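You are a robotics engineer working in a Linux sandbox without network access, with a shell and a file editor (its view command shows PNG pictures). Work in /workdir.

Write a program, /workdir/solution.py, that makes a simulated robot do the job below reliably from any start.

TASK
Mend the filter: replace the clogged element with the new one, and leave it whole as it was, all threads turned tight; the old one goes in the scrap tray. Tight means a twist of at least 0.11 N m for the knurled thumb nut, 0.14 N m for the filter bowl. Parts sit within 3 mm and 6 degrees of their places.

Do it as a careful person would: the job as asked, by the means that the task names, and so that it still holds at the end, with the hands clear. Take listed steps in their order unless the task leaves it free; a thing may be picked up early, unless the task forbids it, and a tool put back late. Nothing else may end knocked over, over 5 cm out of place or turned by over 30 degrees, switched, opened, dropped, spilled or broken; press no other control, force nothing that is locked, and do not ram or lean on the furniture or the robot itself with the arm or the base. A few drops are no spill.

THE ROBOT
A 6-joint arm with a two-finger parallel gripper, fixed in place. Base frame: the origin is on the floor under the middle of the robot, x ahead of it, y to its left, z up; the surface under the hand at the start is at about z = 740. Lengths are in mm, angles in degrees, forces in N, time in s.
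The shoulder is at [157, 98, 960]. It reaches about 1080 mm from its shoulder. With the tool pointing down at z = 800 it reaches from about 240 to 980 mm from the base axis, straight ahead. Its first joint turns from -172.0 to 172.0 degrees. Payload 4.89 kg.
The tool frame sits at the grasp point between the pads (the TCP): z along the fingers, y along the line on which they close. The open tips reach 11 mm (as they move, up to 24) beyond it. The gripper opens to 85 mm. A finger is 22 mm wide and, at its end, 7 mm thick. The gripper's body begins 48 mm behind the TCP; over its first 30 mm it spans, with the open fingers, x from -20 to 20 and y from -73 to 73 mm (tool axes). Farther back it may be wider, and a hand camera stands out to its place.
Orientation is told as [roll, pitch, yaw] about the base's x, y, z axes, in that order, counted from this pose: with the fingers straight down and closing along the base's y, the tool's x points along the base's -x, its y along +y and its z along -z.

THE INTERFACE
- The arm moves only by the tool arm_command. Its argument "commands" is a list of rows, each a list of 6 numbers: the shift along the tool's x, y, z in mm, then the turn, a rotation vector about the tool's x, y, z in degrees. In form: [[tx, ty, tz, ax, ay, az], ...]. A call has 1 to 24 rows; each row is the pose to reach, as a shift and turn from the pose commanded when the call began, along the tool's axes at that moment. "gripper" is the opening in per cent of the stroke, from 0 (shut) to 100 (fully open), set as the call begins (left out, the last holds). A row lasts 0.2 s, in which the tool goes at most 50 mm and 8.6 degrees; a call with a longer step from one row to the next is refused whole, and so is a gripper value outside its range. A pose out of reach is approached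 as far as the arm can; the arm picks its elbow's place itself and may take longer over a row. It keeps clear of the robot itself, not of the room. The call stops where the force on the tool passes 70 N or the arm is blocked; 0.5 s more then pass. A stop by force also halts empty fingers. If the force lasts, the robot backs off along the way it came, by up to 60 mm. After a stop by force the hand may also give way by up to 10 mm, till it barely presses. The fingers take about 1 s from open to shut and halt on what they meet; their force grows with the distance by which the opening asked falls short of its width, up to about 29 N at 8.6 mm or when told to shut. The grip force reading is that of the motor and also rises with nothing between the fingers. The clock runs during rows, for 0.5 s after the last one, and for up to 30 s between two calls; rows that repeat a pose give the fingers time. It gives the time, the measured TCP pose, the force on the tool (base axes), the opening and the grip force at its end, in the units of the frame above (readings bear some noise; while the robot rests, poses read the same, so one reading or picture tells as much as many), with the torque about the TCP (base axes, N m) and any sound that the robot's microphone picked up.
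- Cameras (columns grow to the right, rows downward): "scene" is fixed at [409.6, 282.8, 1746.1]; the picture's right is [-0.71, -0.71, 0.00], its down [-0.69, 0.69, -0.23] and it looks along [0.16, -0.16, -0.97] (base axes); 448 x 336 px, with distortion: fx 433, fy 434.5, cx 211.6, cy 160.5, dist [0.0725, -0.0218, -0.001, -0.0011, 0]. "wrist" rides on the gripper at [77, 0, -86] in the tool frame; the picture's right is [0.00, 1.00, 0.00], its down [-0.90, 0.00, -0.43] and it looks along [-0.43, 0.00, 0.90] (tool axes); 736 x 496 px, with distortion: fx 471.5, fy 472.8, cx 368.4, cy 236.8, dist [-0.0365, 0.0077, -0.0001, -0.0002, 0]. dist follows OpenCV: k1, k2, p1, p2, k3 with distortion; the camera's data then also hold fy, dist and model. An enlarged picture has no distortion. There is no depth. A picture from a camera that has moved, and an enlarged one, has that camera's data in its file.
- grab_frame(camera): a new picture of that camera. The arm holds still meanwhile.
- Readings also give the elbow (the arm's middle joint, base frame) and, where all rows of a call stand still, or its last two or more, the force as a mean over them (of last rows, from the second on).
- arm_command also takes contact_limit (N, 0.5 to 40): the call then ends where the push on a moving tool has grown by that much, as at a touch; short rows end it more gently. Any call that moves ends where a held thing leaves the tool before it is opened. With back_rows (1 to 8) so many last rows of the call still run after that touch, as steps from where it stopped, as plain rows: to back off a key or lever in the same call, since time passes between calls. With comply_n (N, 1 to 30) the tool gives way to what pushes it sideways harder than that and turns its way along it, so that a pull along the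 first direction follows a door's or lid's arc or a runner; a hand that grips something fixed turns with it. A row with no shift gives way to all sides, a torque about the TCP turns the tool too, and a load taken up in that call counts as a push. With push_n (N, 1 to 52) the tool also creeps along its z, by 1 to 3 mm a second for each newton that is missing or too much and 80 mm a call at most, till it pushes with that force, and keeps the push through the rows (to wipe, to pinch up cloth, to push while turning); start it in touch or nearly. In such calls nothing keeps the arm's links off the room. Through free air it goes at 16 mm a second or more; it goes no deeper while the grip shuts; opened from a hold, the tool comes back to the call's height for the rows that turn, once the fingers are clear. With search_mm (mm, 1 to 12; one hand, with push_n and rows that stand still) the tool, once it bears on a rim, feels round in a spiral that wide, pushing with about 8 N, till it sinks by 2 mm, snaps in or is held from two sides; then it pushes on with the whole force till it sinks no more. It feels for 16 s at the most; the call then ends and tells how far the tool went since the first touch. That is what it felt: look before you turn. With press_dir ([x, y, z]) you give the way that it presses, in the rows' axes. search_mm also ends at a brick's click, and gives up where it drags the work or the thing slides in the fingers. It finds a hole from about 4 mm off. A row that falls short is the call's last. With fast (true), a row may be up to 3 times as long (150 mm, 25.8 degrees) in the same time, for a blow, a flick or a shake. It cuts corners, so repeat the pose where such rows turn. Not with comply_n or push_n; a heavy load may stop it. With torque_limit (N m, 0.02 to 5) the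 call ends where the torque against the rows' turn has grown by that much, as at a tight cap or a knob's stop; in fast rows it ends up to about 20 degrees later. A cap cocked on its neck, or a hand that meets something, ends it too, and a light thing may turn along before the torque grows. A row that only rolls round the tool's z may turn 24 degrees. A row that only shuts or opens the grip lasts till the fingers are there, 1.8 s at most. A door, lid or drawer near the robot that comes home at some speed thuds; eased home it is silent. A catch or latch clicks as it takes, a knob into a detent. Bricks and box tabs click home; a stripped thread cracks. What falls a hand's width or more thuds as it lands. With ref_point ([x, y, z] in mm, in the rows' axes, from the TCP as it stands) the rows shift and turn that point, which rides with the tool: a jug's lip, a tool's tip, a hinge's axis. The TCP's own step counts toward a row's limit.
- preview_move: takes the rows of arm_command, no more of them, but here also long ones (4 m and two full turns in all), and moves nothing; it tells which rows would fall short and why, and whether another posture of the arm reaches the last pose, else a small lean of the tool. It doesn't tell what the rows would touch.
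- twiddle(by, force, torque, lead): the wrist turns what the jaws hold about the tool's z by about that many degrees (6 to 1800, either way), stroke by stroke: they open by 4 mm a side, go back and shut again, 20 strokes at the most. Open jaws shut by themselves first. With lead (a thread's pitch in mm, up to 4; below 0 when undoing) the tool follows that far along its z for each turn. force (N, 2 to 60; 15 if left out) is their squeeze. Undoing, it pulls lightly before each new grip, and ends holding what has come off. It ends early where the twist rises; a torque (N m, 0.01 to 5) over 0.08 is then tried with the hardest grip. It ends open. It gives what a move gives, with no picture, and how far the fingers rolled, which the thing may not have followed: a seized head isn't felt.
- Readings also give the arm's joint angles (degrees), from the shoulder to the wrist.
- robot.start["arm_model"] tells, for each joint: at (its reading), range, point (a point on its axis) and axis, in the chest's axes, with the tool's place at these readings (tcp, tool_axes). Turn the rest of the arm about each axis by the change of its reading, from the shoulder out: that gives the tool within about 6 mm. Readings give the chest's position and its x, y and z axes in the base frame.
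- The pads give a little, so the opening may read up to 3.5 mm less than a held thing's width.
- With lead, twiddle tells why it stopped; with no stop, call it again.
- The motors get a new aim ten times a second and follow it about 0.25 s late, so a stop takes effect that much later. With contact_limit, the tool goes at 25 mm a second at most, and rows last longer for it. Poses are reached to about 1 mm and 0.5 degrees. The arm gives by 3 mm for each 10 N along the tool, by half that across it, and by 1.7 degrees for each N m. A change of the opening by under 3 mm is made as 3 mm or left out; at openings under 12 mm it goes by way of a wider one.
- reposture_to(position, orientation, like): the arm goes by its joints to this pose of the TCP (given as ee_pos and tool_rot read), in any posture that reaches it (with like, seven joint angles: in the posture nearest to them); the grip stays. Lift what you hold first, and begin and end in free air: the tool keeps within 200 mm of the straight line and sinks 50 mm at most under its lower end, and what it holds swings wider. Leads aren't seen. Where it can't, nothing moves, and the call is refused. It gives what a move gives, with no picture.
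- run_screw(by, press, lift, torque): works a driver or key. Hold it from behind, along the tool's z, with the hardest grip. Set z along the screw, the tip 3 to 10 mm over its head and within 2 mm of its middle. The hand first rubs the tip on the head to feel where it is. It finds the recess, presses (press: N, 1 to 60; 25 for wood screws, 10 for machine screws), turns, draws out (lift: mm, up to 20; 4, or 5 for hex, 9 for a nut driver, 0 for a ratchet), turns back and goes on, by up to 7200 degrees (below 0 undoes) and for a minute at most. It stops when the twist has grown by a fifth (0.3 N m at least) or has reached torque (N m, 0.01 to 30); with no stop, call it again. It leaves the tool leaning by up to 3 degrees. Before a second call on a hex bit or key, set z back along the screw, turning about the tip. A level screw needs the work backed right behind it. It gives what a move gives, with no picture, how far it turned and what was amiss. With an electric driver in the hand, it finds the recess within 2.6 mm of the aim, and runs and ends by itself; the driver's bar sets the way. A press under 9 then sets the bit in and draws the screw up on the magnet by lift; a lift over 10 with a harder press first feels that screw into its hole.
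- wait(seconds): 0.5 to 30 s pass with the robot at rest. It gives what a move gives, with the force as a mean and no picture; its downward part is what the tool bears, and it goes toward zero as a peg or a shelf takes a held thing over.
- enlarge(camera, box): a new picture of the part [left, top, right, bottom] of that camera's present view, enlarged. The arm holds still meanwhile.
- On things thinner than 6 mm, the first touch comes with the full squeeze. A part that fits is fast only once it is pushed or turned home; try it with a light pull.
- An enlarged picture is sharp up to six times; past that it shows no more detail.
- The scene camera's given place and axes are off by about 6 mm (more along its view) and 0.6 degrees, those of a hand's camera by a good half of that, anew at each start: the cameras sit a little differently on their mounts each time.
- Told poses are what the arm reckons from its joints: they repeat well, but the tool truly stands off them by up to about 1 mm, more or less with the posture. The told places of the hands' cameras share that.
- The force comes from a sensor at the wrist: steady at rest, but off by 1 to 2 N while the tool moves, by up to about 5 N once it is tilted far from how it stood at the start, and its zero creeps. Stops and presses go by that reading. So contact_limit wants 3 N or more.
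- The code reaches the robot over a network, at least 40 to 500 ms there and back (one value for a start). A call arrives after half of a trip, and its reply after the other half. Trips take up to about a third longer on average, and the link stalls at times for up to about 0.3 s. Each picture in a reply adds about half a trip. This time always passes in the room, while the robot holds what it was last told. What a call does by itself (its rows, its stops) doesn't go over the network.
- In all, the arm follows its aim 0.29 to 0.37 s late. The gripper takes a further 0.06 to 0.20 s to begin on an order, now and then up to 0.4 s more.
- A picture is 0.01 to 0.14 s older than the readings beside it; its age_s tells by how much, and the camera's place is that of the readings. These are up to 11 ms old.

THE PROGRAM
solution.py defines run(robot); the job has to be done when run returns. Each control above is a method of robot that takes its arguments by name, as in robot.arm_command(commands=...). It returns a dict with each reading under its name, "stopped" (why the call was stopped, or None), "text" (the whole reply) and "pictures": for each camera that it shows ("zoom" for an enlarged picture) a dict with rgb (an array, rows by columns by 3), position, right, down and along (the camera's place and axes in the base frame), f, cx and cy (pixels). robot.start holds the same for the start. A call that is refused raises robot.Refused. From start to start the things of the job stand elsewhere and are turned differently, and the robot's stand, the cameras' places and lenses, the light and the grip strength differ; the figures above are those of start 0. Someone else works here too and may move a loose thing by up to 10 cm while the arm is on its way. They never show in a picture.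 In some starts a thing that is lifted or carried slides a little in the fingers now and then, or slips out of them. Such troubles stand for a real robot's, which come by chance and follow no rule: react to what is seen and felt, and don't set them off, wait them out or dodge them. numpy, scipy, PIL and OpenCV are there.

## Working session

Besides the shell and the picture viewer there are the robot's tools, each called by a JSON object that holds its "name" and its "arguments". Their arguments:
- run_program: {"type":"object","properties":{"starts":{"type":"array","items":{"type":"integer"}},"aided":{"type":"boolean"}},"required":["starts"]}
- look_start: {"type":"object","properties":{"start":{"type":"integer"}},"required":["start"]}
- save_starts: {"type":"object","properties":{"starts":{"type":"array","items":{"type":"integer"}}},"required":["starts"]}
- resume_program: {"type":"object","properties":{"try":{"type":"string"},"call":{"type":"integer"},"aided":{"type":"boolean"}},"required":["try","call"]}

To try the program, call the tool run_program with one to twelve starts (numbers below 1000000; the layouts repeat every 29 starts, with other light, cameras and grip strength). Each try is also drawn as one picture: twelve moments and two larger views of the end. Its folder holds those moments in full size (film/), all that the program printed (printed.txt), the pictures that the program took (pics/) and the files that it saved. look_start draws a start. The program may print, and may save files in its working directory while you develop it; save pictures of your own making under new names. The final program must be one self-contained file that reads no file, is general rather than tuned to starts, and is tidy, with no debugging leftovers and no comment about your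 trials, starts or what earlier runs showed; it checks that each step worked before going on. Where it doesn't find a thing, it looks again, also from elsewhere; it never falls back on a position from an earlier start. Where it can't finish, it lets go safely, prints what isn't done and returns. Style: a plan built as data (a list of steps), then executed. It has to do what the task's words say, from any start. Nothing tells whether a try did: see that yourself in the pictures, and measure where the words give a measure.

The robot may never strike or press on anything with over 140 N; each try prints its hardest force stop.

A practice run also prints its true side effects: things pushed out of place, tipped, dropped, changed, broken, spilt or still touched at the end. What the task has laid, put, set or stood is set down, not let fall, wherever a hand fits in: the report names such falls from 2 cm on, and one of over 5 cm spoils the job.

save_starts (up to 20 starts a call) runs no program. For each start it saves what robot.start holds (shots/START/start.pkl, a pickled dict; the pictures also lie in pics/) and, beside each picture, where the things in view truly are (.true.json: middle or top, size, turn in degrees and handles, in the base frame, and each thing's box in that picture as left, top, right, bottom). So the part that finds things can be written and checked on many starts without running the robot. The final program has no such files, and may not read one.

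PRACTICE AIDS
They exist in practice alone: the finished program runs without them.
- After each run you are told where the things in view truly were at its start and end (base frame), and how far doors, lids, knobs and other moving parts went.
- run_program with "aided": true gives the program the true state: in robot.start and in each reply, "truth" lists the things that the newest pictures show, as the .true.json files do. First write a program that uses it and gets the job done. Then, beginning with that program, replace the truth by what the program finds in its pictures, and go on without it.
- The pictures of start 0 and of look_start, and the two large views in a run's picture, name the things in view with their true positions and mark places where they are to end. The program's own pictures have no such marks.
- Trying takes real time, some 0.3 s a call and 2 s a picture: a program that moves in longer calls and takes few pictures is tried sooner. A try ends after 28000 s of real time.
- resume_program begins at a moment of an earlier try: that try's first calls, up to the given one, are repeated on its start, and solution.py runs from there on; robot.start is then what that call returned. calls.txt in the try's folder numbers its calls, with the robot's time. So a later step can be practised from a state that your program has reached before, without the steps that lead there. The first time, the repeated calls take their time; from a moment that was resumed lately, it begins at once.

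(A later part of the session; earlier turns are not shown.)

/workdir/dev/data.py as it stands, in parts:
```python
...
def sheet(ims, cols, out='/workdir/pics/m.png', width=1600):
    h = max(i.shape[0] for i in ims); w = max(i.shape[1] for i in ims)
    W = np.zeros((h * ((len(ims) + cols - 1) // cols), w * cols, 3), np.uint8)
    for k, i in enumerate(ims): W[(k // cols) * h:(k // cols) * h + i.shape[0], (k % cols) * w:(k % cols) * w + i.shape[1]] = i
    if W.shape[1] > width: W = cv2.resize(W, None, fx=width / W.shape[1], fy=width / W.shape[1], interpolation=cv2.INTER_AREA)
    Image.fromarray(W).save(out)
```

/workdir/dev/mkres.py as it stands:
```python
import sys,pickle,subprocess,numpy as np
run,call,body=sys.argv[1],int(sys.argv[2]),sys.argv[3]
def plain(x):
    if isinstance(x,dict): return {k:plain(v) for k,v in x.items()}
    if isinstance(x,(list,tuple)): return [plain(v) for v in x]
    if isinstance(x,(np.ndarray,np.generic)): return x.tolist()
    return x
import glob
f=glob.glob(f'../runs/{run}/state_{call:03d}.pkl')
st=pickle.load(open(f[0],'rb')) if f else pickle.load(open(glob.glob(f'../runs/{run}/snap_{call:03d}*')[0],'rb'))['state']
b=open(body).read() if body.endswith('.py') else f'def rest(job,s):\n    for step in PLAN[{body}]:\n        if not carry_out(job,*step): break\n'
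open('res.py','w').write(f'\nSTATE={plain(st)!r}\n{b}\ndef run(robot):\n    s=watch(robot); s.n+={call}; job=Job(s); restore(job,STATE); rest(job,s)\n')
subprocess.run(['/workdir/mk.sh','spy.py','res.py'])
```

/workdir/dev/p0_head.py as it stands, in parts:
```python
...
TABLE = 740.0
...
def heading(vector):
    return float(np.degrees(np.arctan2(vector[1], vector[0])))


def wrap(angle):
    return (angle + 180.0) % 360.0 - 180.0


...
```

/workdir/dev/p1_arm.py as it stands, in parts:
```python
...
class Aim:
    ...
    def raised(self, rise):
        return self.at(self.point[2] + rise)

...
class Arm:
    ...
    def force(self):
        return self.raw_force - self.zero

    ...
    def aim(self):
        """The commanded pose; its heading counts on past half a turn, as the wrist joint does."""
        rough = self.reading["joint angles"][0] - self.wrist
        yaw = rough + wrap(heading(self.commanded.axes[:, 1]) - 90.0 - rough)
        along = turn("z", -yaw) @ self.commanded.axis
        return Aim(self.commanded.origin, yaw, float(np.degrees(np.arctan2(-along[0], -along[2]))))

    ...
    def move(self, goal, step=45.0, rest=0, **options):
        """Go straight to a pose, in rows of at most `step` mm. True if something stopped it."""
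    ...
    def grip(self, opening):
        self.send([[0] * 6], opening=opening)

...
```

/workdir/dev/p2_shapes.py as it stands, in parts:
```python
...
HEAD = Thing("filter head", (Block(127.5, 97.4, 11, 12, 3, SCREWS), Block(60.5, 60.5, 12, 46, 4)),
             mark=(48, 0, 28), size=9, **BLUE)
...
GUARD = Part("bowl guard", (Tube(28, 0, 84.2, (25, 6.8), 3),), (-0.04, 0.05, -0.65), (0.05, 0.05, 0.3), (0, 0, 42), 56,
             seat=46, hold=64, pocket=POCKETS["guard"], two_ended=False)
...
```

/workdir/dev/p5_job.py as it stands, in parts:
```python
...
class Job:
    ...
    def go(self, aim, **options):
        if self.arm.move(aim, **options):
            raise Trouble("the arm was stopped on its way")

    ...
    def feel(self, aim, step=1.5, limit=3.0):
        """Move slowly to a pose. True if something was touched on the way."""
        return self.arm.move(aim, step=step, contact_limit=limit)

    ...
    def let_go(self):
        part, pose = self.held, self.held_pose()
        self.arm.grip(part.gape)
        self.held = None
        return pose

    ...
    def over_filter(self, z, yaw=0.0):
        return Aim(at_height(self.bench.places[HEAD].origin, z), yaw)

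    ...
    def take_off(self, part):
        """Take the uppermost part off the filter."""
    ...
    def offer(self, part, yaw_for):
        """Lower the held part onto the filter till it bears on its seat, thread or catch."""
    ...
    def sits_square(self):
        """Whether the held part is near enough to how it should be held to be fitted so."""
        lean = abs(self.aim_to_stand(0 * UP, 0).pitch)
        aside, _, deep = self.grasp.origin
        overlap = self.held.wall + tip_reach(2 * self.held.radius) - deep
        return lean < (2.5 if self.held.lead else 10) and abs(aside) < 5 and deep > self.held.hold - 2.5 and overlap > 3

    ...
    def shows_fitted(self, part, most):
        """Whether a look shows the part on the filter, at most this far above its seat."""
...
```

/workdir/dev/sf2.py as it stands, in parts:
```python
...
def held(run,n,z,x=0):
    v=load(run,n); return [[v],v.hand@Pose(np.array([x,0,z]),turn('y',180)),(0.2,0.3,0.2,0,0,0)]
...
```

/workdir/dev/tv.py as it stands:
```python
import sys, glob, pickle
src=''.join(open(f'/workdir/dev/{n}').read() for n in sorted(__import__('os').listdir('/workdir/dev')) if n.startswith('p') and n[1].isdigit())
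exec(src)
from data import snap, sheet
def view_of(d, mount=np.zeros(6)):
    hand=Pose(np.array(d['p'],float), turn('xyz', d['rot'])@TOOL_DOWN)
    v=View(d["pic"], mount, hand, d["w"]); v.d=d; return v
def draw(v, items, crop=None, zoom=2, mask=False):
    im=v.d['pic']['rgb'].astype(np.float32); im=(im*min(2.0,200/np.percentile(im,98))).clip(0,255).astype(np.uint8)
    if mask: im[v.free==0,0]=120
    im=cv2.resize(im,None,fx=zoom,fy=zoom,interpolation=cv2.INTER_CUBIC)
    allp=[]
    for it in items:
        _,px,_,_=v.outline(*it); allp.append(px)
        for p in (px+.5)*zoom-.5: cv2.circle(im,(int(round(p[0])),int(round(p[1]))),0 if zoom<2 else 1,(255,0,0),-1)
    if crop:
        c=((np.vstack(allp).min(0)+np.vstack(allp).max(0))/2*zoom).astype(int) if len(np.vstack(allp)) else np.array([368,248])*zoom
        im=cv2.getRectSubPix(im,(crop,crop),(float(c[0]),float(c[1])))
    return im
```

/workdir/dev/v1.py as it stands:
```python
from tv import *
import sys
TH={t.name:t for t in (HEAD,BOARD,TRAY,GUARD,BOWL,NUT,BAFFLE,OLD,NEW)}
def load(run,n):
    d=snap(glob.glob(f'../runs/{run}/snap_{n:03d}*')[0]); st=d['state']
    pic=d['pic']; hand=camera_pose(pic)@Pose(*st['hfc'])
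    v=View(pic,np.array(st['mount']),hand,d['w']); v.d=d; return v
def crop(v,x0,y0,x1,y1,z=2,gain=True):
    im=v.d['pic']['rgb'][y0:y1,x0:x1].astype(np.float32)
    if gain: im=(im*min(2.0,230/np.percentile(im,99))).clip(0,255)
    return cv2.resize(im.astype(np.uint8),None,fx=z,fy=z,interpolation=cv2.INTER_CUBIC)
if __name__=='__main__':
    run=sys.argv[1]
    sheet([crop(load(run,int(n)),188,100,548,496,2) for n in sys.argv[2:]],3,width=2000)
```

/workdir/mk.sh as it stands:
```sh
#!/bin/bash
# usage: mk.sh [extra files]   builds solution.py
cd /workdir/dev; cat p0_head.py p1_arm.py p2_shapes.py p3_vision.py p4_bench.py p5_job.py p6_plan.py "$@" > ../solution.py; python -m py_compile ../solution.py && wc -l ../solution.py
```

```bash
cd /workdir; cut -c1-150 runs/017_start0/log.txt | grep -v "sight [^f]"
```

```text
       TRUE filter head 686 140 796 yaw -121 tilt 0
       TRUE new element 687 140 815 yaw -107 tilt 0
       TRUE baffle disc 686 140 839 yaw -124 tilt 0
       TRUE knurled thumb nut 686 140 851 yaw -48 tilt 0
       TRUE filter bowl 629 425 799 yaw -91 tilt 0
       TRUE bowl guard 627 494 794 yaw -121 tilt 0
       TRUE air filter leaflet 909 228 873 yaw -88 tilt 0
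       TRUE scrap tray 549 -48 752 yaw -78 tilt 0
       TRUE filter service board 590 423 747 yaw -87 tilt 0
 > pick_up filter bowl
  247 t489 629.6 424.3 916.6 r 0.0 -0.3 0.2 F 0.8 -0.6 0.1 T 0.0 w 85.2
   248 PIC _line_up
  < sight filter bowl True [630.3 425.0 751.8 tilt 0 yaw 149] 0.68
  < best_grasp <630.3 425.0 817.8 y-60 p0.0> 9.40
  249 t492 629.9 425.1 916.8 r 0.1 0.0 -60.0 F 0.2 -0.8 0.0 T 0.0 w 74.4
  250 t493 630.1 425.2 884.5 r 0.1 0.0 -60.0 F 0.6 -0.1 0.2 T 0.0 w 74.4
   251 PIC _pick_up
  < sight filter bowl True [630.1 424.7 751.8 tilt 0 yaw 149] 0.66
  252 t495 630.3 425.1 876.6 r 0.1 0.0 -60.0 F 0.1 -0.3 0.4 T 0.02 w 63.2
  253 t500 629.5 424.7 818.2 r 0.1 0.0 -60.0 F 0.4 -0.4 0.4 T -0.01 w 63.2
  254 t502 629.5 424.7 818.4 r 0.1 0.0 -60.0 F 0.4 -0.3 0.6 T -0.01 w 48.8
  255 t503 629.4 424.6 837.7 r -0.3 -0.1 -60.0 F 0.2 -0.3 -0.8 T -0.01 w 48.8
        TRUE filter bowl 629 425 814 yaw -91 tilt 0
 > offer filter bowl .
  256 t505 629.3 424.7 959.0 r 0.1 0.0 -60.0 F 0.1 -0.2 -0.8 T -0.01 w 48.8
        TRUE filter bowl 629 425 936 yaw -91 tilt 0
  257 t510 677.9 188.3 958.4 r 0.2 -0.2 123.4 F 0.4 0.2 -0.3 T 0.0 w 48.8
        TRUE filter bowl 678 188 930 yaw 92 tilt 0
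  258 t512 687.2 138.3 959.3 r 0.2 -0.2 161.8 F 0.0 -0.1 -0.6 T -0.01 w 48.8
        TRUE filter bowl 687 139 931 yaw 131 tilt 0
  259 t514 686.5 139.4 941.9 r -0.3 0.0 161.9 F 0.2 -0.4 0.5 T 0.01 w 48.8
        TRUE filter bowl 687 139 914 yaw 131 tilt 0
         TRUE clogged element 549 -48 763 yaw -125 tilt 0
   260 PIC _line_up
   < measure_grasp filter bowl -0.10 -0.22 73.89 lean 0.02 match 0.70
  < sight filter head True [686.3 138.8 740.0 tilt 0 yaw -122] 0.84
  261 t515 686.0 138.7 937.8 r -0.1 0.5 160.3 F 0.5 -0.3 0.0 T -0.01 w 48.8
        TRUE filter bowl 686 139 910 yaw 129 tilt 1
  262 t520 686.3 138.8 877.9 r 0.1 0.0 160.4 F 0.5 -0.8 0.2 T -0.01 w 48.8
        TRUE filter bowl 686 139 850 yaw 129 tilt 0
  263 t522 686.3 138.8 871.3 r 0.1 0.0 160.4 F 0.6 -0.4 0.3 T 0.01 w 48.8
        TRUE filter bowl 686 139 843 yaw 129 tilt 0
  264 t524 686.2 139.2 864.6 r 0.0 -0.2 160.4 F -1.9 1.2 -0.4 T 0.02 w 48.8 stopped in row 9: touch
        TRUE filter head 686 139 796 yaw -121 tilt 0
        TRUE new element 686 139 815 yaw -107 tilt 0
        TRUE knurled thumb nut 686 139 851 yaw -48 tilt 0
        TRUE filter bowl 686 139 837 yaw 129 tilt 0
 < offer None
 slow lift
 265 t526 686.2 139.2 864.6 r 0.0 -0.2 160.4 F -2.2 2.2 -1.5 T 0.02 w 48.8
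 266 t527 686.4 138.8 867.6 r 0.0 -0.2 160.4 F -0.7 1.0 -1.3 T -0.02 w 48.8
       TRUE filter bowl 686 139 840 yaw 129 tilt 0
 267 t528 686.4 138.8 867.6 r 0.0 -0.2 160.4 F -0.7 0.8 -0.1 T -0.02 w 48.8
       TRUE filter bowl 686 139 839 yaw 129 tilt 0
 268 t530 686.6 138.8 868.4 r 0.1 0.0 160.4 F 0.2 -0.2 -0.4 T -0.02 w 48.8
       TRUE filter bowl 687 139 840 yaw 129 tilt 0
 269 t531 686.6 138.7 869.8 r 0.1 0.0 160.4 F 0.4 -0.3 -0.5 T -0.02 w 48.8
       TRUE filter bowl 687 139 842 yaw 129 tilt 0
 270 t533 686.7 138.7 870.6 r 0.1 0.0 160.4 F 0.3 -0.4 -0.6 T 0.0 w 48.8
       TRUE filter bowl 687 139 843 yaw 129 tilt 0
 271 t534 686.7 139.0 871.7 r -0.1 -0.5 160.4 F 0.4 -0.4 -0.8 T -0.02 w 48.8
       TRUE filter bowl 686 139 844 yaw 129 tilt 0
 272 t536 686.5 139.1 873.3 r -0.1 -0.5 160.4 F 0.3 -0.2 -0.9 T -0.01 w 48.8
       TRUE filter bowl 686 139 845 yaw 129 tilt 0
 273 t538 686.3 139.1 884.7 r 0.1 0.0 160.4 F 0.3 -0.2 -0.4 T -0.02 w 48.8
       TRUE filter bowl 686 139 857 yaw 129 tilt 0
 ===== screw the bowl tight at call 273 cpu 1 mount [ 1.27 -3.4  -5.98 -0.68  0.02  0.07]
 > offer filter bowl .
  274 t539 685.9 139.0 950.0 r 0.1 0.0 160.4 F 0.3 -0.4 -1.0 T -0.03 w 48.8
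        TRUE filter bowl 686 139 922 yaw 129 tilt 0
   275 PIC put_on-bowl_line_up
   < measure_grasp filter bowl -0.11 -0.21 73.79 lean 0.02 match 0.71
  < sight filter head True [686.1 139.0 740.0 tilt 0 yaw -122] 0.86
  276 t541 686.2 139.0 937.6 r 0.1 0.0 160.4 F 0.5 -0.1 -0.1 T 0.02 w 48.8
        TRUE filter bowl 686 139 909 yaw 129 tilt 0
  277 t546 686.2 138.8 877.8 r -0.2 0.1 160.8 F 0.2 -0.5 0.7 T 0.0 w 48.8
        TRUE filter bowl 686 139 850 yaw 130 tilt 0
  278 t548 686.3 139.1 870.6 r -0.2 0.0 160.8 F 0.0 0.0 0.3 T 0.02 w 48.8
        TRUE filter bowl 686 139 843 yaw 130 tilt 0
  279 t550 686.0 139.1 864.7 r 0.0 0.0 160.8 F 1.2 2.2 0.5 T -0.01 w 48.8 stopped in row 8: touch
        TRUE filter bowl 686 139 837 yaw 130 tilt 0
 < offer None
 > screw_on filter bowl
  280 t551 686.0 139.1 864.7 r 0.0 0.0 160.3 F -1.6 2.6 0.4 T 0.03 w 48.8
  281 t557 686.2 139.1 863.4 r 0.2 -0.2 -23.2 F 3.1 2.0 -0.1 T 0.04 w 48.8
        TRUE filter bowl 686 139 836 yaw -54 tilt 0
  282 t561 686.2 139.1 862.9 r 0.1 -0.3 -159.2 F -2.4 1.8 0.1 T 0.03 w 48.8
        TRUE filter bowl 686 139 835 yaw 170 tilt 0
  283 t562 686.2 139.1 862.9 r 0.1 -0.3 -159.3 F -0.2 0.1 -5.1 T -0.01 w 48.8
  284 t564 686.2 139.1 862.9 r 0.1 -0.2 -159.3 F -2.8 1.6 -3.0 T 0.0 w 48.8
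  285 t568 686.5 138.2 863.0 r 0.0 0.0 160.7 F 0.1 -0.8 0.3 T 0.01 w 58.8
  286 t569 685.8 138.8 854.9 r 0.0 0.0 160.6 F 0.5 -0.3 0.8 T 0.01 w 58.8
  287 t575 685.7 139.0 853.2 r 0.1 0.0 -159.3 F 0.0 0.2 0.5 T 0.04 w 48.8
        TRUE filter bowl 686 139 833 yaw -150 tilt 0
  288 t580 686.1 138.8 853.2 r -0.1 -0.1 160.2 F 0.1 -0.1 0.4 T 0.0 w 58.8
  289 t580 686.1 138.7 853.2 r -0.1 -0.1 160.1 F 0.0 -0.3 0.3 T 0.0 w 58.8
  290 t584 686.2 139.1 853.1 r -0.2 -0.1 96.8 F 0.0 -0.2 -0.2 T -0.12 w 48.8 stopped in row 11: the torque grew by the amount asked
  > tighten filter bowl
   291 t585 686.2 139.1 853.1 r -0.2 -0.1 97.2 F 0.0 -0.4 0.2 T -0.13 w 48.8
   292 t586 686.2 139.1 853.1 r -0.2 -0.1 95.4 F 0.3 -0.7 0.5 T 0.13 w 48.8
   293 t587 686.1 139.1 853.1 r -0.2 -0.1 92.7 F 0.1 -0.8 0.6 T 0.17 w 48.8
   294 t588 686.1 139.1 853.1 r -0.2 -0.1 90.4 F 0.4 -0.7 0.5 T 0.17 w 48.8
   295 t589 686.1 139.1 853.0 r -0.2 -0.1 88.0 F 0.3 -0.2 0.3 T 0.22 w 48.8
 296 t590 686.1 139.1 853.1 r -0.2 -0.1 87.5 F 0.2 -0.3 0.3 T 0.01 w 64.0
 297 t592 685.9 139.4 916.9 r -0.2 -0.1 87.5 F 0.7 -0.1 0.5 T -0.02 w 64.0
 > shows_fitted filter bowl 2.50
  298 t593 686.1 139.1 925.4 r -0.3 -0.1 87.5 F 0.3 -0.1 -0.4 T -0.02 w 64.0
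  299 t596 686.5 139.1 925.5 r 0.3 0.2 0.0 F 0.2 -0.1 -0.2 T -0.01 w 84.8
   300 PIC put_on-bowl_line_up
  < sight filter head True [686.3 138.7 740.0 tilt 0 yaw -122] 0.75
 < shows_fitted True
 > pick_up bowl guard
  301 t600 627.4 494.5 916.3 r -0.1 0.3 0.0 F 0.3 -0.5 0.2 T 0.01 w 84.8
   302 PIC put_on-bowl_line_up
  < best_grasp <626.4 494.4 816.4 y0 p0.0> 10.00
  303 t601 627.2 494.0 876.2 r -0.1 0.3 0.0 F 0.2 -0.3 0.7 T 0.01 w 80.0
   304 PIC put_on-bowl_pick_up
  305 t603 626.5 494.8 868.6 r -0.1 0.3 0.0 F 0.6 -0.5 1.3 T -0.01 w 70.0
  306 t608 626.7 494.2 816.3 r 0.3 -0.1 0.0 F 0.5 -0.3 0.6 T -0.01 w 70.0
  307 t610 626.7 494.2 816.4 r 0.1 -0.4 0.0 F 0.5 -0.5 0.3 T 0.02 w 56.4
  308 t611 626.1 494.2 836.7 r 0.0 -0.4 0.0 F 0.3 -0.2 -1.1 T -0.02 w 56.4
        TRUE bowl guard 626 494 814 yaw -121 tilt 0
 > offer bowl guard .
  309 t612 626.9 494.1 959.9 r 0.0 -0.4 -0.1 F 0.2 -0.4 -0.7 T -0.02 w 56.4
        TRUE bowl guard 627 494 937 yaw -121 tilt 0
  310 t615 685.9 138.3 961.5 r 0.1 -0.1 45.1 F -0.1 0.1 -0.6 T 0.0 w 56.4
        TRUE bowl guard 686 139 939 yaw -76 tilt 0
   311 PIC put_on-bowl_line_up
   < measure_grasp bowl guard 0.20 -0.19 63.61 lean -0.16 match 0.85
  < sight filter head True [686.3 138.8 740.0 tilt 0 yaw -122] 0.89
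  312 t617 686.7 139.2 948.5 r 0.1 -0.1 45.1 F 0.5 -0.5 -0.2 T 0.01 w 56.4
        TRUE bowl guard 687 139 926 yaw -76 tilt 0
  313 t622 686.4 138.9 889.2 r 0.1 -0.1 45.1 F 0.0 -0.5 0.3 T 0.01 w 56.4
        TRUE bowl guard 686 139 867 yaw -76 tilt 0
  314 t626 686.2 139.3 856.2 r 0.1 -0.1 45.1 F 0.2 -0.3 0.2 T 0.0 w 56.4
        TRUE bowl guard 686 140 834 yaw -76 tilt 0
  315 t628 686.5 139.2 851.7 r 0.0 -0.1 45.1 F 0.4 -0.1 1.1 T 0.01 w 56.4 stopped in row 8: touch
        TRUE bowl guard 686 139 829 yaw -76 tilt 0
 < offer None
 316 t629 686.5 139.2 851.7 r 0.0 -0.1 45.1 F -0.1 -0.2 3.1 T 0.0 w 56.4
 317 t631 686.6 139.2 851.6 r 0.0 -0.2 45.1 F -0.5 -0.2 5.6 T 0.0 w 56.4
 318 t632 686.7 139.2 851.6 r 0.0 -0.2 45.1 F -0.8 -0.2 7.7 T 0.01 w 56.4
 319 t634 686.7 138.9 851.5 r 0.0 -0.3 45.2 F -0.3 1.0 11.4 T 0.0 w 56.4
 320 t635 686.5 139.2 851.5 r -0.3 -0.3 44.9 F 0.0 -0.5 13.6 T 0.0 w 56.4
 321 t636 686.7 138.9 851.5 r -0.1 -0.3 44.9 F -0.6 0.9 16.1 T 0.0 w 56.4
 322 t638 686.5 139.0 850.9 r -0.4 -0.1 44.9 F -0.1 0.0 18.7 T 0.01 w 56.4
 323 t639 686.5 138.7 848.0 r -0.1 0.1 44.9 F 0.4 -0.3 16.4 T 0.02 w 56.4
 324 t641 686.8 138.9 847.8 r 0.1 0.0 45.4 F -1.1 -1.6 18.3 T 0.01 w 56.4
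       TRUE bowl guard 687 139 829 yaw -76 tilt 0
 325 t642 686.4 139.1 847.3 r -0.3 -0.3 44.9 F 0.7 -1.3 19.0 T 0.01 w 56.4
       TRUE bowl guard 686 140 829 yaw -77 tilt 0
 326 t644 686.4 139.2 846.5 r 0.0 -0.1 44.9 F 0.3 -0.5 19.3 T 0.0 w 56.4
 327 t645 686.3 139.0 843.6 r 0.0 0.0 44.9 F 0.6 -0.5 16.9 T 0.02 w 56.4
       TRUE bowl guard 686 139 829 yaw -77 tilt 0
 328 t646 686.3 138.8 843.5 r 0.2 -0.2 45.5 F 0.3 -0.8 18.0 T 0.0 w 56.4
  329 PIC put_on-bowl_rest
  < measure_grasp bowl guard -0.30 -0.21 55.98 lean 0.10 match 0.82
 330 t648 686.5 139.2 843.6 r 0.0 0.1 45.5 F -0.8 -1.2 16.8 T 0.01 w 56.4
       TRUE bowl guard 686 140 829 yaw -76 tilt 0
 331 t650 686.2 139.1 843.7 r 0.0 0.0 45.5 F 1.3 -0.3 12.8 T 0.02 w 56.4
 332 t651 685.8 138.9 843.7 r 0.1 -0.2 45.0 F 1.7 -0.6 10.2 T 0.03 w 56.4
       TRUE bowl guard 686 139 829 yaw -77 tilt 0
 333 t652 685.9 138.9 843.7 r 0.1 -0.1 45.5 F -0.7 -0.6 8.5 T 0.02 w 56.4
 334 t654 686.0 138.9 843.8 r 0.1 -0.1 45.5 F -0.2 -0.7 6.3 T 0.02 w 56.4
 335 t655 685.9 138.9 843.8 r 0.1 -0.1 45.0 F 0.4 -0.9 1.6 T 0.01 w 56.4
 336 t657 686.4 139.4 845.1 r 0.1 0.0 45.0 F -0.2 -1.4 -0.3 T 0.01 w 56.4
       TRUE bowl guard 686 140 831 yaw -77 tilt 0
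 337 t658 686.4 139.6 846.1 r 0.1 0.0 45.5 F -0.1 -0.6 -0.7 T -0.01 w 56.4
 338 t659 686.3 139.4 847.3 r 0.1 0.0 45.5 F 0.2 -0.1 -0.8 T -0.01 w 56.4
       TRUE bowl guard 686 140 833 yaw -76 tilt 0
 339 t661 686.3 138.1 848.1 r 0.1 -0.5 45.5 F 0.1 -0.4 -0.8 T 0.0 w 56.4
       TRUE bowl guard 686 139 833 yaw -76 tilt 0
 340 t662 686.5 139.3 849.5 r 0.0 -0.2 45.1 F -0.1 -0.6 -1.0 T -0.01 w 56.4
       TRUE bowl guard 686 140 835 yaw -77 tilt 0
 341 t664 686.4 139.3 849.5 r 0.0 -0.1 45.1 F 0.0 -0.5 -1.2 T -0.01 w 56.4
 342 t665 686.3 139.3 851.4 r 0.0 -0.1 45.1 F -0.1 -0.7 -0.8 T -0.01 w 56.4
       TRUE bowl guard 686 140 837 yaw -77 tilt 0
 343 t667 686.4 139.5 852.2 r 0.0 -0.1 45.6 F 0.2 -0.7 -1.1 T -0.02 w 56.4
       TRUE bowl guard 686 140 838 yaw -76 tilt 0
 344 t668 686.7 138.3 852.6 r 0.0 -0.1 45.1 F -0.1 -0.4 -0.8 T -0.02 w 56.4
       TRUE bowl guard 687 139 838 yaw -77 tilt 0
 345 t670 686.1 139.0 868.5 r 0.0 -0.1 45.1 F -0.1 -0.5 -1.2 T -0.01 w 56.4
       TRUE bowl guard 686 139 854 yaw -77 tilt 0
 > offer bowl guard .
  346 t672 686.2 138.9 956.7 r 0.0 -0.1 45.1 F -0.1 -0.7 -1.3 T -0.02 w 56.4
        TRUE bowl guard 686 139 942 yaw -77 tilt 0
  347 t674 686.1 139.2 957.5 r 0.0 -0.2 0.2 F 0.4 -0.4 -1.2 T -0.01 w 56.4
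        TRUE bowl guard 686 139 943 yaw -122 tilt 0
  348 t675 686.0 139.2 952.3 r 0.0 -0.2 0.2 F 0.4 -0.4 -0.7 T 0.0 w 56.4
        TRUE bowl guard 686 139 938 yaw -122 tilt 0
   349 PIC put_on-bowl_line_up
   < measure_grasp bowl guard -0.32 -0.20 55.98 lean 0.11 match 0.83
  < sight filter head True [686.3 138.8 740.0 tilt 0 yaw -122] 0.84
  ! offer Trouble('the bowl guard has slid in the fingers')
```

```bash
cd /workdir/dev; cat > x1.py <<'E'
def rest(job,s):
    arm=job.arm; head=job.bench.places[HEAD]
    turned = wrap(heading(head.axes[:, 0]) - job.spun)+45
    job.offer(GUARD, lambda: turned)
    job.let_go(); job.bench.fitted.append(GUARD)
    job.go(job.over_filter(TABLE+130+35, arm.aim.yaw),step=12)
    arm.grip(28)
    job.feel(job.over_filter(TABLE+130+20, arm.aim.yaw),1.0)
    low=arm.aim
    for k in range(1,14):
        arm.move(low.raised(-k),rest=2)
        if arm.force[2]>33: break
    job.go(arm.aim.raised(25),step=5)
    job.shows_fitted(GUARD,2.5)
    job.take_off(GUARD)
    job.offer(GUARD, lambda: -45)
    low=arm.aim
    for k in range(1,7):
        arm.move(low.raised(-k),rest=2)
    job.let_go(); job.bench.fitted.append(GUARD)
    job.go(job.over_filter(TABLE+130+35, arm.aim.yaw),step=12)
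    arm.grip(28)
    job.feel(job.over_filter(TABLE+130+20, arm.aim.yaw),1.0)
    low=arm.aim
    for k in range(1,14):
        arm.move(low.raised(-k),rest=2)
        if arm.force[2]>33: break
    job.go(arm.aim.raised(25),step=5)
    job.shows_fitted(GUARD,2.5)
    job.take_off(GUARD)
E
python mkres.py 017_start0 311 x1.py
```

```text
1364 ../solution.py
```

{"name": "resume_program", "arguments": {"try": "017_start0", "call": 311, "aided": true}}

```text
start 0: the program crashed; ended at 620 s after 2 calls; force stops 0; side effects: filter guard is still touched; picture: runs/018_start0/film.png
truly, at the start (base frame, mm): filter head middle [686.0, 140.0, 796.0], turned -121.0 degrees; new element middle [534.0, 428.0, 773.0], turned -107.0 degrees; filter bowl middle [686.0, 140.0, 833.0], turned -121.0 degrees; bowl guard middle [686.0, 140.0, 828.0], turned -121.0 degrees; scrap tray top [549.0, -48.0, 744.0], turned -78.0 degrees; scrap tray middle [549.0, -48.0, 752.0], turned -78.0 degrees
truly, at the end (base frame, mm): filter head middle [686.0, 139.0, 796.0], turned -121.0 degrees; new element middle [686.0, 139.0, 815.0], turned -107.0 degrees; baffle disc middle [686.0, 140.0, 839.0], turned -124.0 degrees; knurled thumb nut middle [686.0, 139.0, 851.0], turned -48.0 degrees; filter bowl middle [686.0, 139.0, 833.0], turned 139.0 degrees; bowl guard middle [692.0, 144.0, 946.0], turned -77.0 degrees; clogged element middle [549.0, -48.0, 763.0], turned -125.0 degrees; scrap tray top [549.0, -48.0, 744.0], turned -78.0 degrees; air filter leaflet middle [909.0, 228.0, 873.0], turned -88.0 degrees; scrap tray middle [549.0, -48.0, 752.0], turned -78.0 degrees; filter service board middle [590.0, 423.0, 747.0], turned -87.0 degrees
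Traceback (most recent call last):
  File "solution.py", line 1364, in run
    s=watch(robot); s.n+=311; job=Job(s); restore(job,STATE); rest(job,s)
                                                              ~~~~^^^^^^^
  File "solution.py", line 1335, in rest
    job.offer(GUARD, lambda: turned)
    ~~~~~~~~~^^^^^^^^^^^^^^^^^^^^^^^
  File "solution.py", line 1302, in g
    try: r = f(self, *a, **k)
             ~^^^^^^^^^^^^^^^
  File "solution.py", line 1022, in offer
    raise Trouble(f"the {part.name} has slid in the fingers")
<run_path>.Trouble: the bowl guard has slid in the fingers
```

```bash
cd /workdir; cut -c1-150 runs/018_start0/log.txt | grep -v "sight [^f]"
```

```text
       TRUE filter head 686 139 796 yaw -121 tilt 0
       TRUE new element 686 139 815 yaw -107 tilt 0
       TRUE baffle disc 686 140 839 yaw -124 tilt 0
       TRUE knurled thumb nut 686 139 851 yaw -48 tilt 0
       TRUE filter bowl 686 139 833 yaw 139 tilt 0
       TRUE bowl guard 691 144 939 yaw -76 tilt 0
       TRUE clogged element 549 -48 763 yaw -125 tilt 0
       TRUE air filter leaflet 909 228 873 yaw -88 tilt 0
       TRUE scrap tray 549 -48 752 yaw -78 tilt 0
       TRUE filter service board 590 423 747 yaw -87 tilt 0
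 > offer bowl guard .
  312 t620 686.8 138.5 960.9 r 0.0 -0.1 45.0 F 0.3 -0.3 -0.9 T -0.01 w 56.4
        TRUE bowl guard 692 144 946 yaw -77 tilt 0
   313 PIC _line_up
   < measure_grasp bowl guard -7.09 -0.15 56.73 lean -0.18 match 0.86
  < sight filter head True [686.0 138.8 740.0 tilt 0 yaw -122] 0.87
  ! offer Trouble('the bowl guard has slid in the fingers')
```

```bash
cd /workdir; ls runs/018_start0 runs/018_start0/film runs/018_start0/pics | head -50; tail -12 runs/018_start0/calls.txt; grep -n "^30[0-9]\|^31[0-2]" runs/017_start0/calls.txt; cd dev; python - <<'E'
from v1 import *
a=load('017_start0',311); b=load('018_start0',313); c=load('017_start0',349)
sheet([crop(v,138,60,598,496,1.4) for v in (a,b,c)],3,width=2000)
E
```

```text
runs/018_start0:
calls.txt
film
film.png
log.txt
pics
printed.txt
snap_313__line_up.pkl
solution.py

runs/018_start0/film:
00_486s.png
01_486s.png
02_512s.png
03_512s.png
04_539s.png
05_539s.png
06_571s.png
07_571s.png
08_603s.png
09_603s.png
10_620s.png
11_620s.png

runs/018_start0/pics:
361_wrist.json
361_wrist.png
363_wrist.json
363_wrist.png
302 602.9 s grab_frame
303 604.3 s arm_command
304 604.5 s grab_frame
305 606.3 s arm_command
306 610.7 s arm_command
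307 612.8 s arm_command
308 614.2 s arm_command
309 615.6 s arm_command
310 618.4 s arm_command
311 618.6 s grab_frame
312 619.8 s arm_command
313 620.0 s grab_frame
300:300 596.6 s grab_frame
301:301 599.6 s arm_command
302:302 599.8 s grab_frame
303:303 601.2 s arm_command
304:304 601.3 s grab_frame
305:305 603.1 s arm_command
306:306 607.5 s arm_command
307:307 609.6 s arm_command
308:308 611.0 s arm_command
309:309 612.4 s arm_command
310:310 615.2 s arm_command
311:311 615.4 s grab_frame
312:312 616.6 s arm_command
```

View /workdir/pics/m.png

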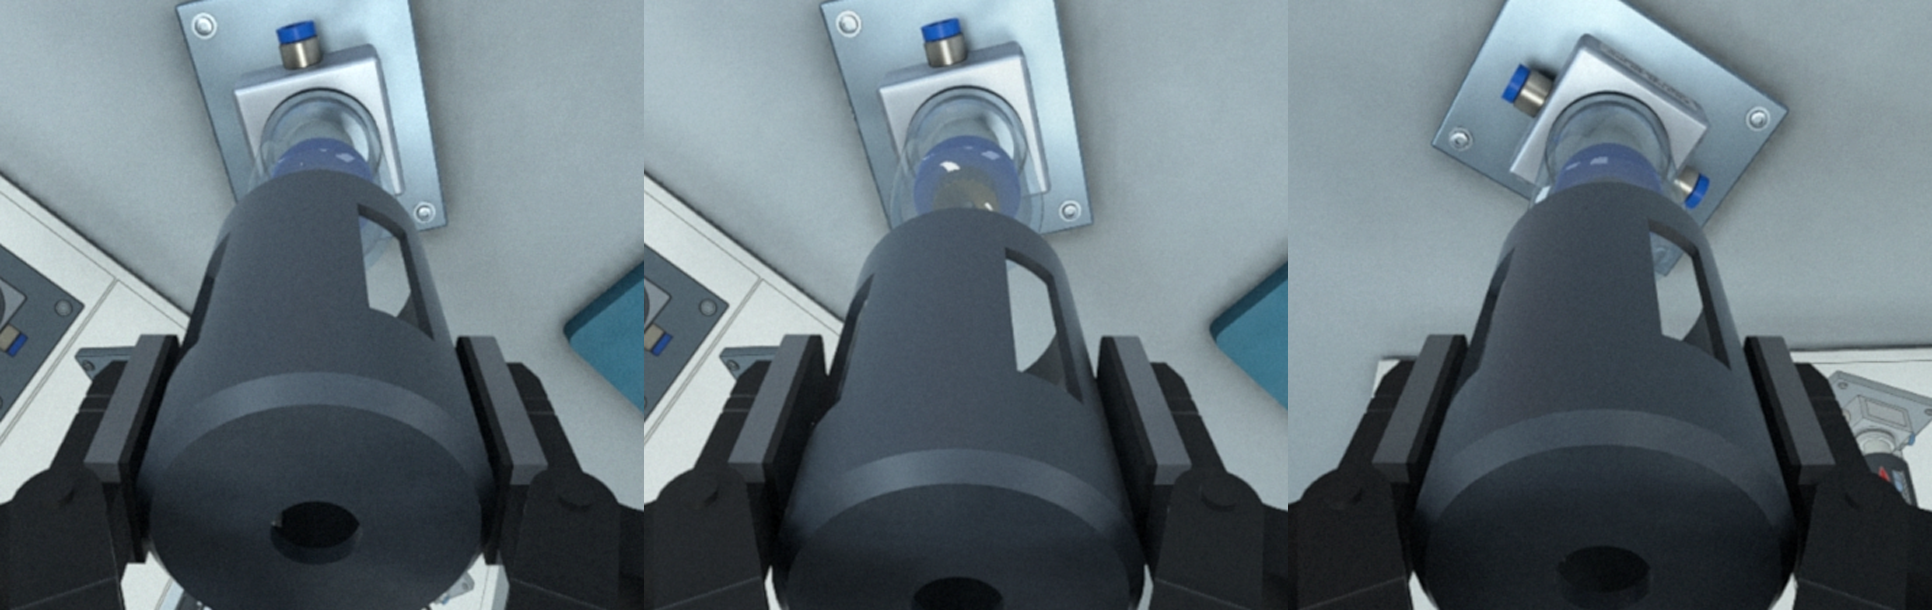

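```bash
cd /workdir/dev; python - <<'E'
s=open('p5_job.py').read()
def rep(a,b):
    global s
    assert s.count(a)==1,(s.count(a),a)
    s=s.replace(a,b)
rep('''abs(aside) < 5 and deep > self.held.hold - 2.5 and overlap > 3''','''abs(aside) < 8 and deep > self.held.hold - 10 and overlap > 3''')
open('p5_job.py','w').write(s)
E
python mkres.py 017_start0 311 x1.py
```

```text
1364 ../solution.py
```

{"name": "resume_program", "arguments": {"try": "017_start0", "call": 311, "aided": true}}

```text
start 0: the program crashed; ended at 661 s after 24 calls; force stops 0; side effects: none; picture: runs/019_start0/film.png
truly, at the start (base frame, mm): filter head middle [686.0, 140.0, 796.0], turned -121.0 degrees; new element middle [534.0, 428.0, 773.0], turned -107.0 degrees; filter bowl middle [686.0, 140.0, 833.0], turned -121.0 degrees; bowl guard middle [686.0, 140.0, 828.0], turned -121.0 degrees; scrap tray top [549.0, -48.0, 744.0], turned -78.0 degrees; scrap tray middle [549.0, -48.0, 752.0], turned -78.0 degrees
truly, at the end (base frame, mm): filter head middle [686.0, 139.0, 796.0], turned -121.0 degrees; knurled thumb nut middle [686.0, 139.0, 851.0], turned -48.0 degrees; filter bowl middle [686.0, 139.0, 833.0], turned 139.0 degrees; bowl guard middle [686.0, 139.0, 828.0], turned -77.0 degrees; clogged element middle [549.0, -48.0, 763.0], turned -125.0 degrees; scrap tray top [549.0, -48.0, 744.0], turned -78.0 degrees; air filter leaflet middle [909.0, 228.0, 873.0], turned -88.0 degrees; scrap tray middle [549.0, -48.0, 752.0], turned -78.0 degrees; filter service board middle [590.0, 423.0, 747.0], turned -87.0 degrees
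Traceback (most recent call last):
  File "solution.py", line 1364, in run
    s=watch(robot); s.n+=311; job=Job(s); restore(job,STATE); rest(job,s)
                                                              ~~~~^^^^^^^
  File "solution.py", line 1344, in rest
    job.go(arm.aim.raised(25),step=5)
    ~~~~~~^^^^^^^^^^^^^^^^^^^^^^^^^^^
  File "solution.py", line 783, in go
    raise Trouble("the arm was stopped on its way")
<run_path>.Trouble: the arm was stopped on its way
```

```bash
cd /workdir; cut -c1-150 runs/019_start0/log.txt | grep -v "sight [^f]"
```

```text
       TRUE filter head 686 139 796 yaw -121 tilt 0
       TRUE new element 686 139 815 yaw -107 tilt 0
       TRUE baffle disc 686 140 839 yaw -124 tilt 0
       TRUE knurled thumb nut 686 139 851 yaw -48 tilt 0
       TRUE filter bowl 686 139 833 yaw 139 tilt 0
       TRUE bowl guard 691 144 939 yaw -76 tilt 0
       TRUE clogged element 549 -48 763 yaw -125 tilt 0
       TRUE air filter leaflet 909 228 873 yaw -88 tilt 0
       TRUE scrap tray 549 -48 752 yaw -78 tilt 0
       TRUE filter service board 590 423 747 yaw -87 tilt 0
 > offer bowl guard .
  312 t620 686.8 138.5 960.9 r 0.0 -0.1 45.0 F 0.3 -0.3 -0.9 T -0.01 w 56.4
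        TRUE bowl guard 692 144 946 yaw -77 tilt 0
   313 PIC _line_up
   < measure_grasp bowl guard -7.09 -0.16 56.74 lean -0.19 match 0.86
  < sight filter head True [686.0 138.8 740.0 tilt 0 yaw -122] 0.86
  314 t621 680.8 134.4 941.3 r 0.0 -0.1 45.0 F 0.7 -0.2 0.2 T 0.0 w 56.4
        TRUE bowl guard 686 140 926 yaw -77 tilt 0
  315 t627 680.5 134.2 881.9 r 0.0 -0.1 45.0 F 0.3 -0.4 0.1 T 0.0 w 56.4
        TRUE bowl guard 685 139 867 yaw -77 tilt 0
  316 t630 680.4 133.7 849.4 r 0.0 -0.1 45.0 F -0.1 -0.5 0.0 T 0.01 w 56.4
        TRUE bowl guard 685 139 834 yaw -77 tilt 0
  317 t633 680.8 134.0 844.5 r -0.1 -0.1 45.0 F 0.4 -0.4 0.8 T 0.0 w 56.4 stopped in row 8: touch
        TRUE bowl guard 686 139 829 yaw -77 tilt 0
 < offer None
 318 t634 680.8 134.0 844.5 r -0.1 -0.1 45.0 F 0.4 -0.4 0.4 T 0.0 w 70.4
       TRUE bowl guard 685 139 829 yaw -77 tilt 0
 319 t636 686.0 138.3 905.0 r 0.3 -0.2 45.0 F 0.2 -0.5 -0.5 T 0.0 w 70.4
 320 t638 686.0 138.2 905.1 r 0.4 -0.2 45.0 F 0.2 -0.5 -0.6 T 0.0 w 28.0
 321 t641 686.0 138.3 895.2 r -0.1 -0.2 45.0 F 0.3 -0.5 1.0 T -0.02 w 28.4 stopped in row 13: touch
 322 t642 686.0 138.3 895.2 r -0.1 -0.2 45.0 F -0.0 -0.5 2.8 T -0.02 w 28.4
 323 t644 686.0 138.3 895.1 r -0.1 -0.2 45.0 F -0.3 -0.6 5.2 T -0.01 w 28.4
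       TRUE bowl guard 686 139 829 yaw -77 tilt 0
 324 t645 686.2 138.3 895.1 r -0.1 -0.2 45.0 F -0.6 -0.6 7.4 T -0.02 w 28.4
 325 t647 686.7 137.8 895.2 r 0.2 -0.2 45.0 F -1.0 -0.8 11.3 T 0.0 w 28.4
 326 t648 686.7 138.2 895.2 r 0.1 -0.2 45.0 F -0.8 -1.2 13.5 T -0.01 w 28.4
 327 t650 686.5 138.3 895.1 r -0.1 -0.1 45.0 F -0.3 -0.1 17.4 T -0.01 w 28.8
 328 t651 686.5 138.3 895.0 r -0.2 -0.1 45.0 F -0.4 -0.1 19.6 T -0.01 w 28.8
 329 t652 686.3 138.2 893.9 r -0.1 -0.3 45.0 F -0.1 -1.4 21.8 T 0.0 w 29.2 heard: snap
       TRUE bowl guard 686 139 828 yaw -77 tilt 0
 330 t654 686.0 138.5 893.9 r -0.2 -0.3 45.0 F 0.4 -1.8 24.2 T 0.0 w 29.2
 331 t655 686.3 138.2 893.9 r -0.1 -0.4 45.0 F -0.7 -1.4 26.3 T 0.01 w 29.6
 332 t657 686.1 138.3 893.8 r -0.2 -0.4 45.0 F 1.2 -0.4 29.9 T -0.01 w 30.0
 333 t658 686.1 138.4 893.7 r -0.2 -0.4 45.0 F 1.2 -0.3 32.1 T -0.01 w 30.0
 334 t660 686.1 138.4 893.6 r -0.3 -0.4 45.0 F 0.6 -0.5 36.0 T 0.0 w 30.4
 335 t661 684.4 138.1 901.3 r 0.7 0.1 45.1 F -0.1 -0.3 0.0 T 0.0 w 28.0 stopped in row 5: the held thing left the tool
```

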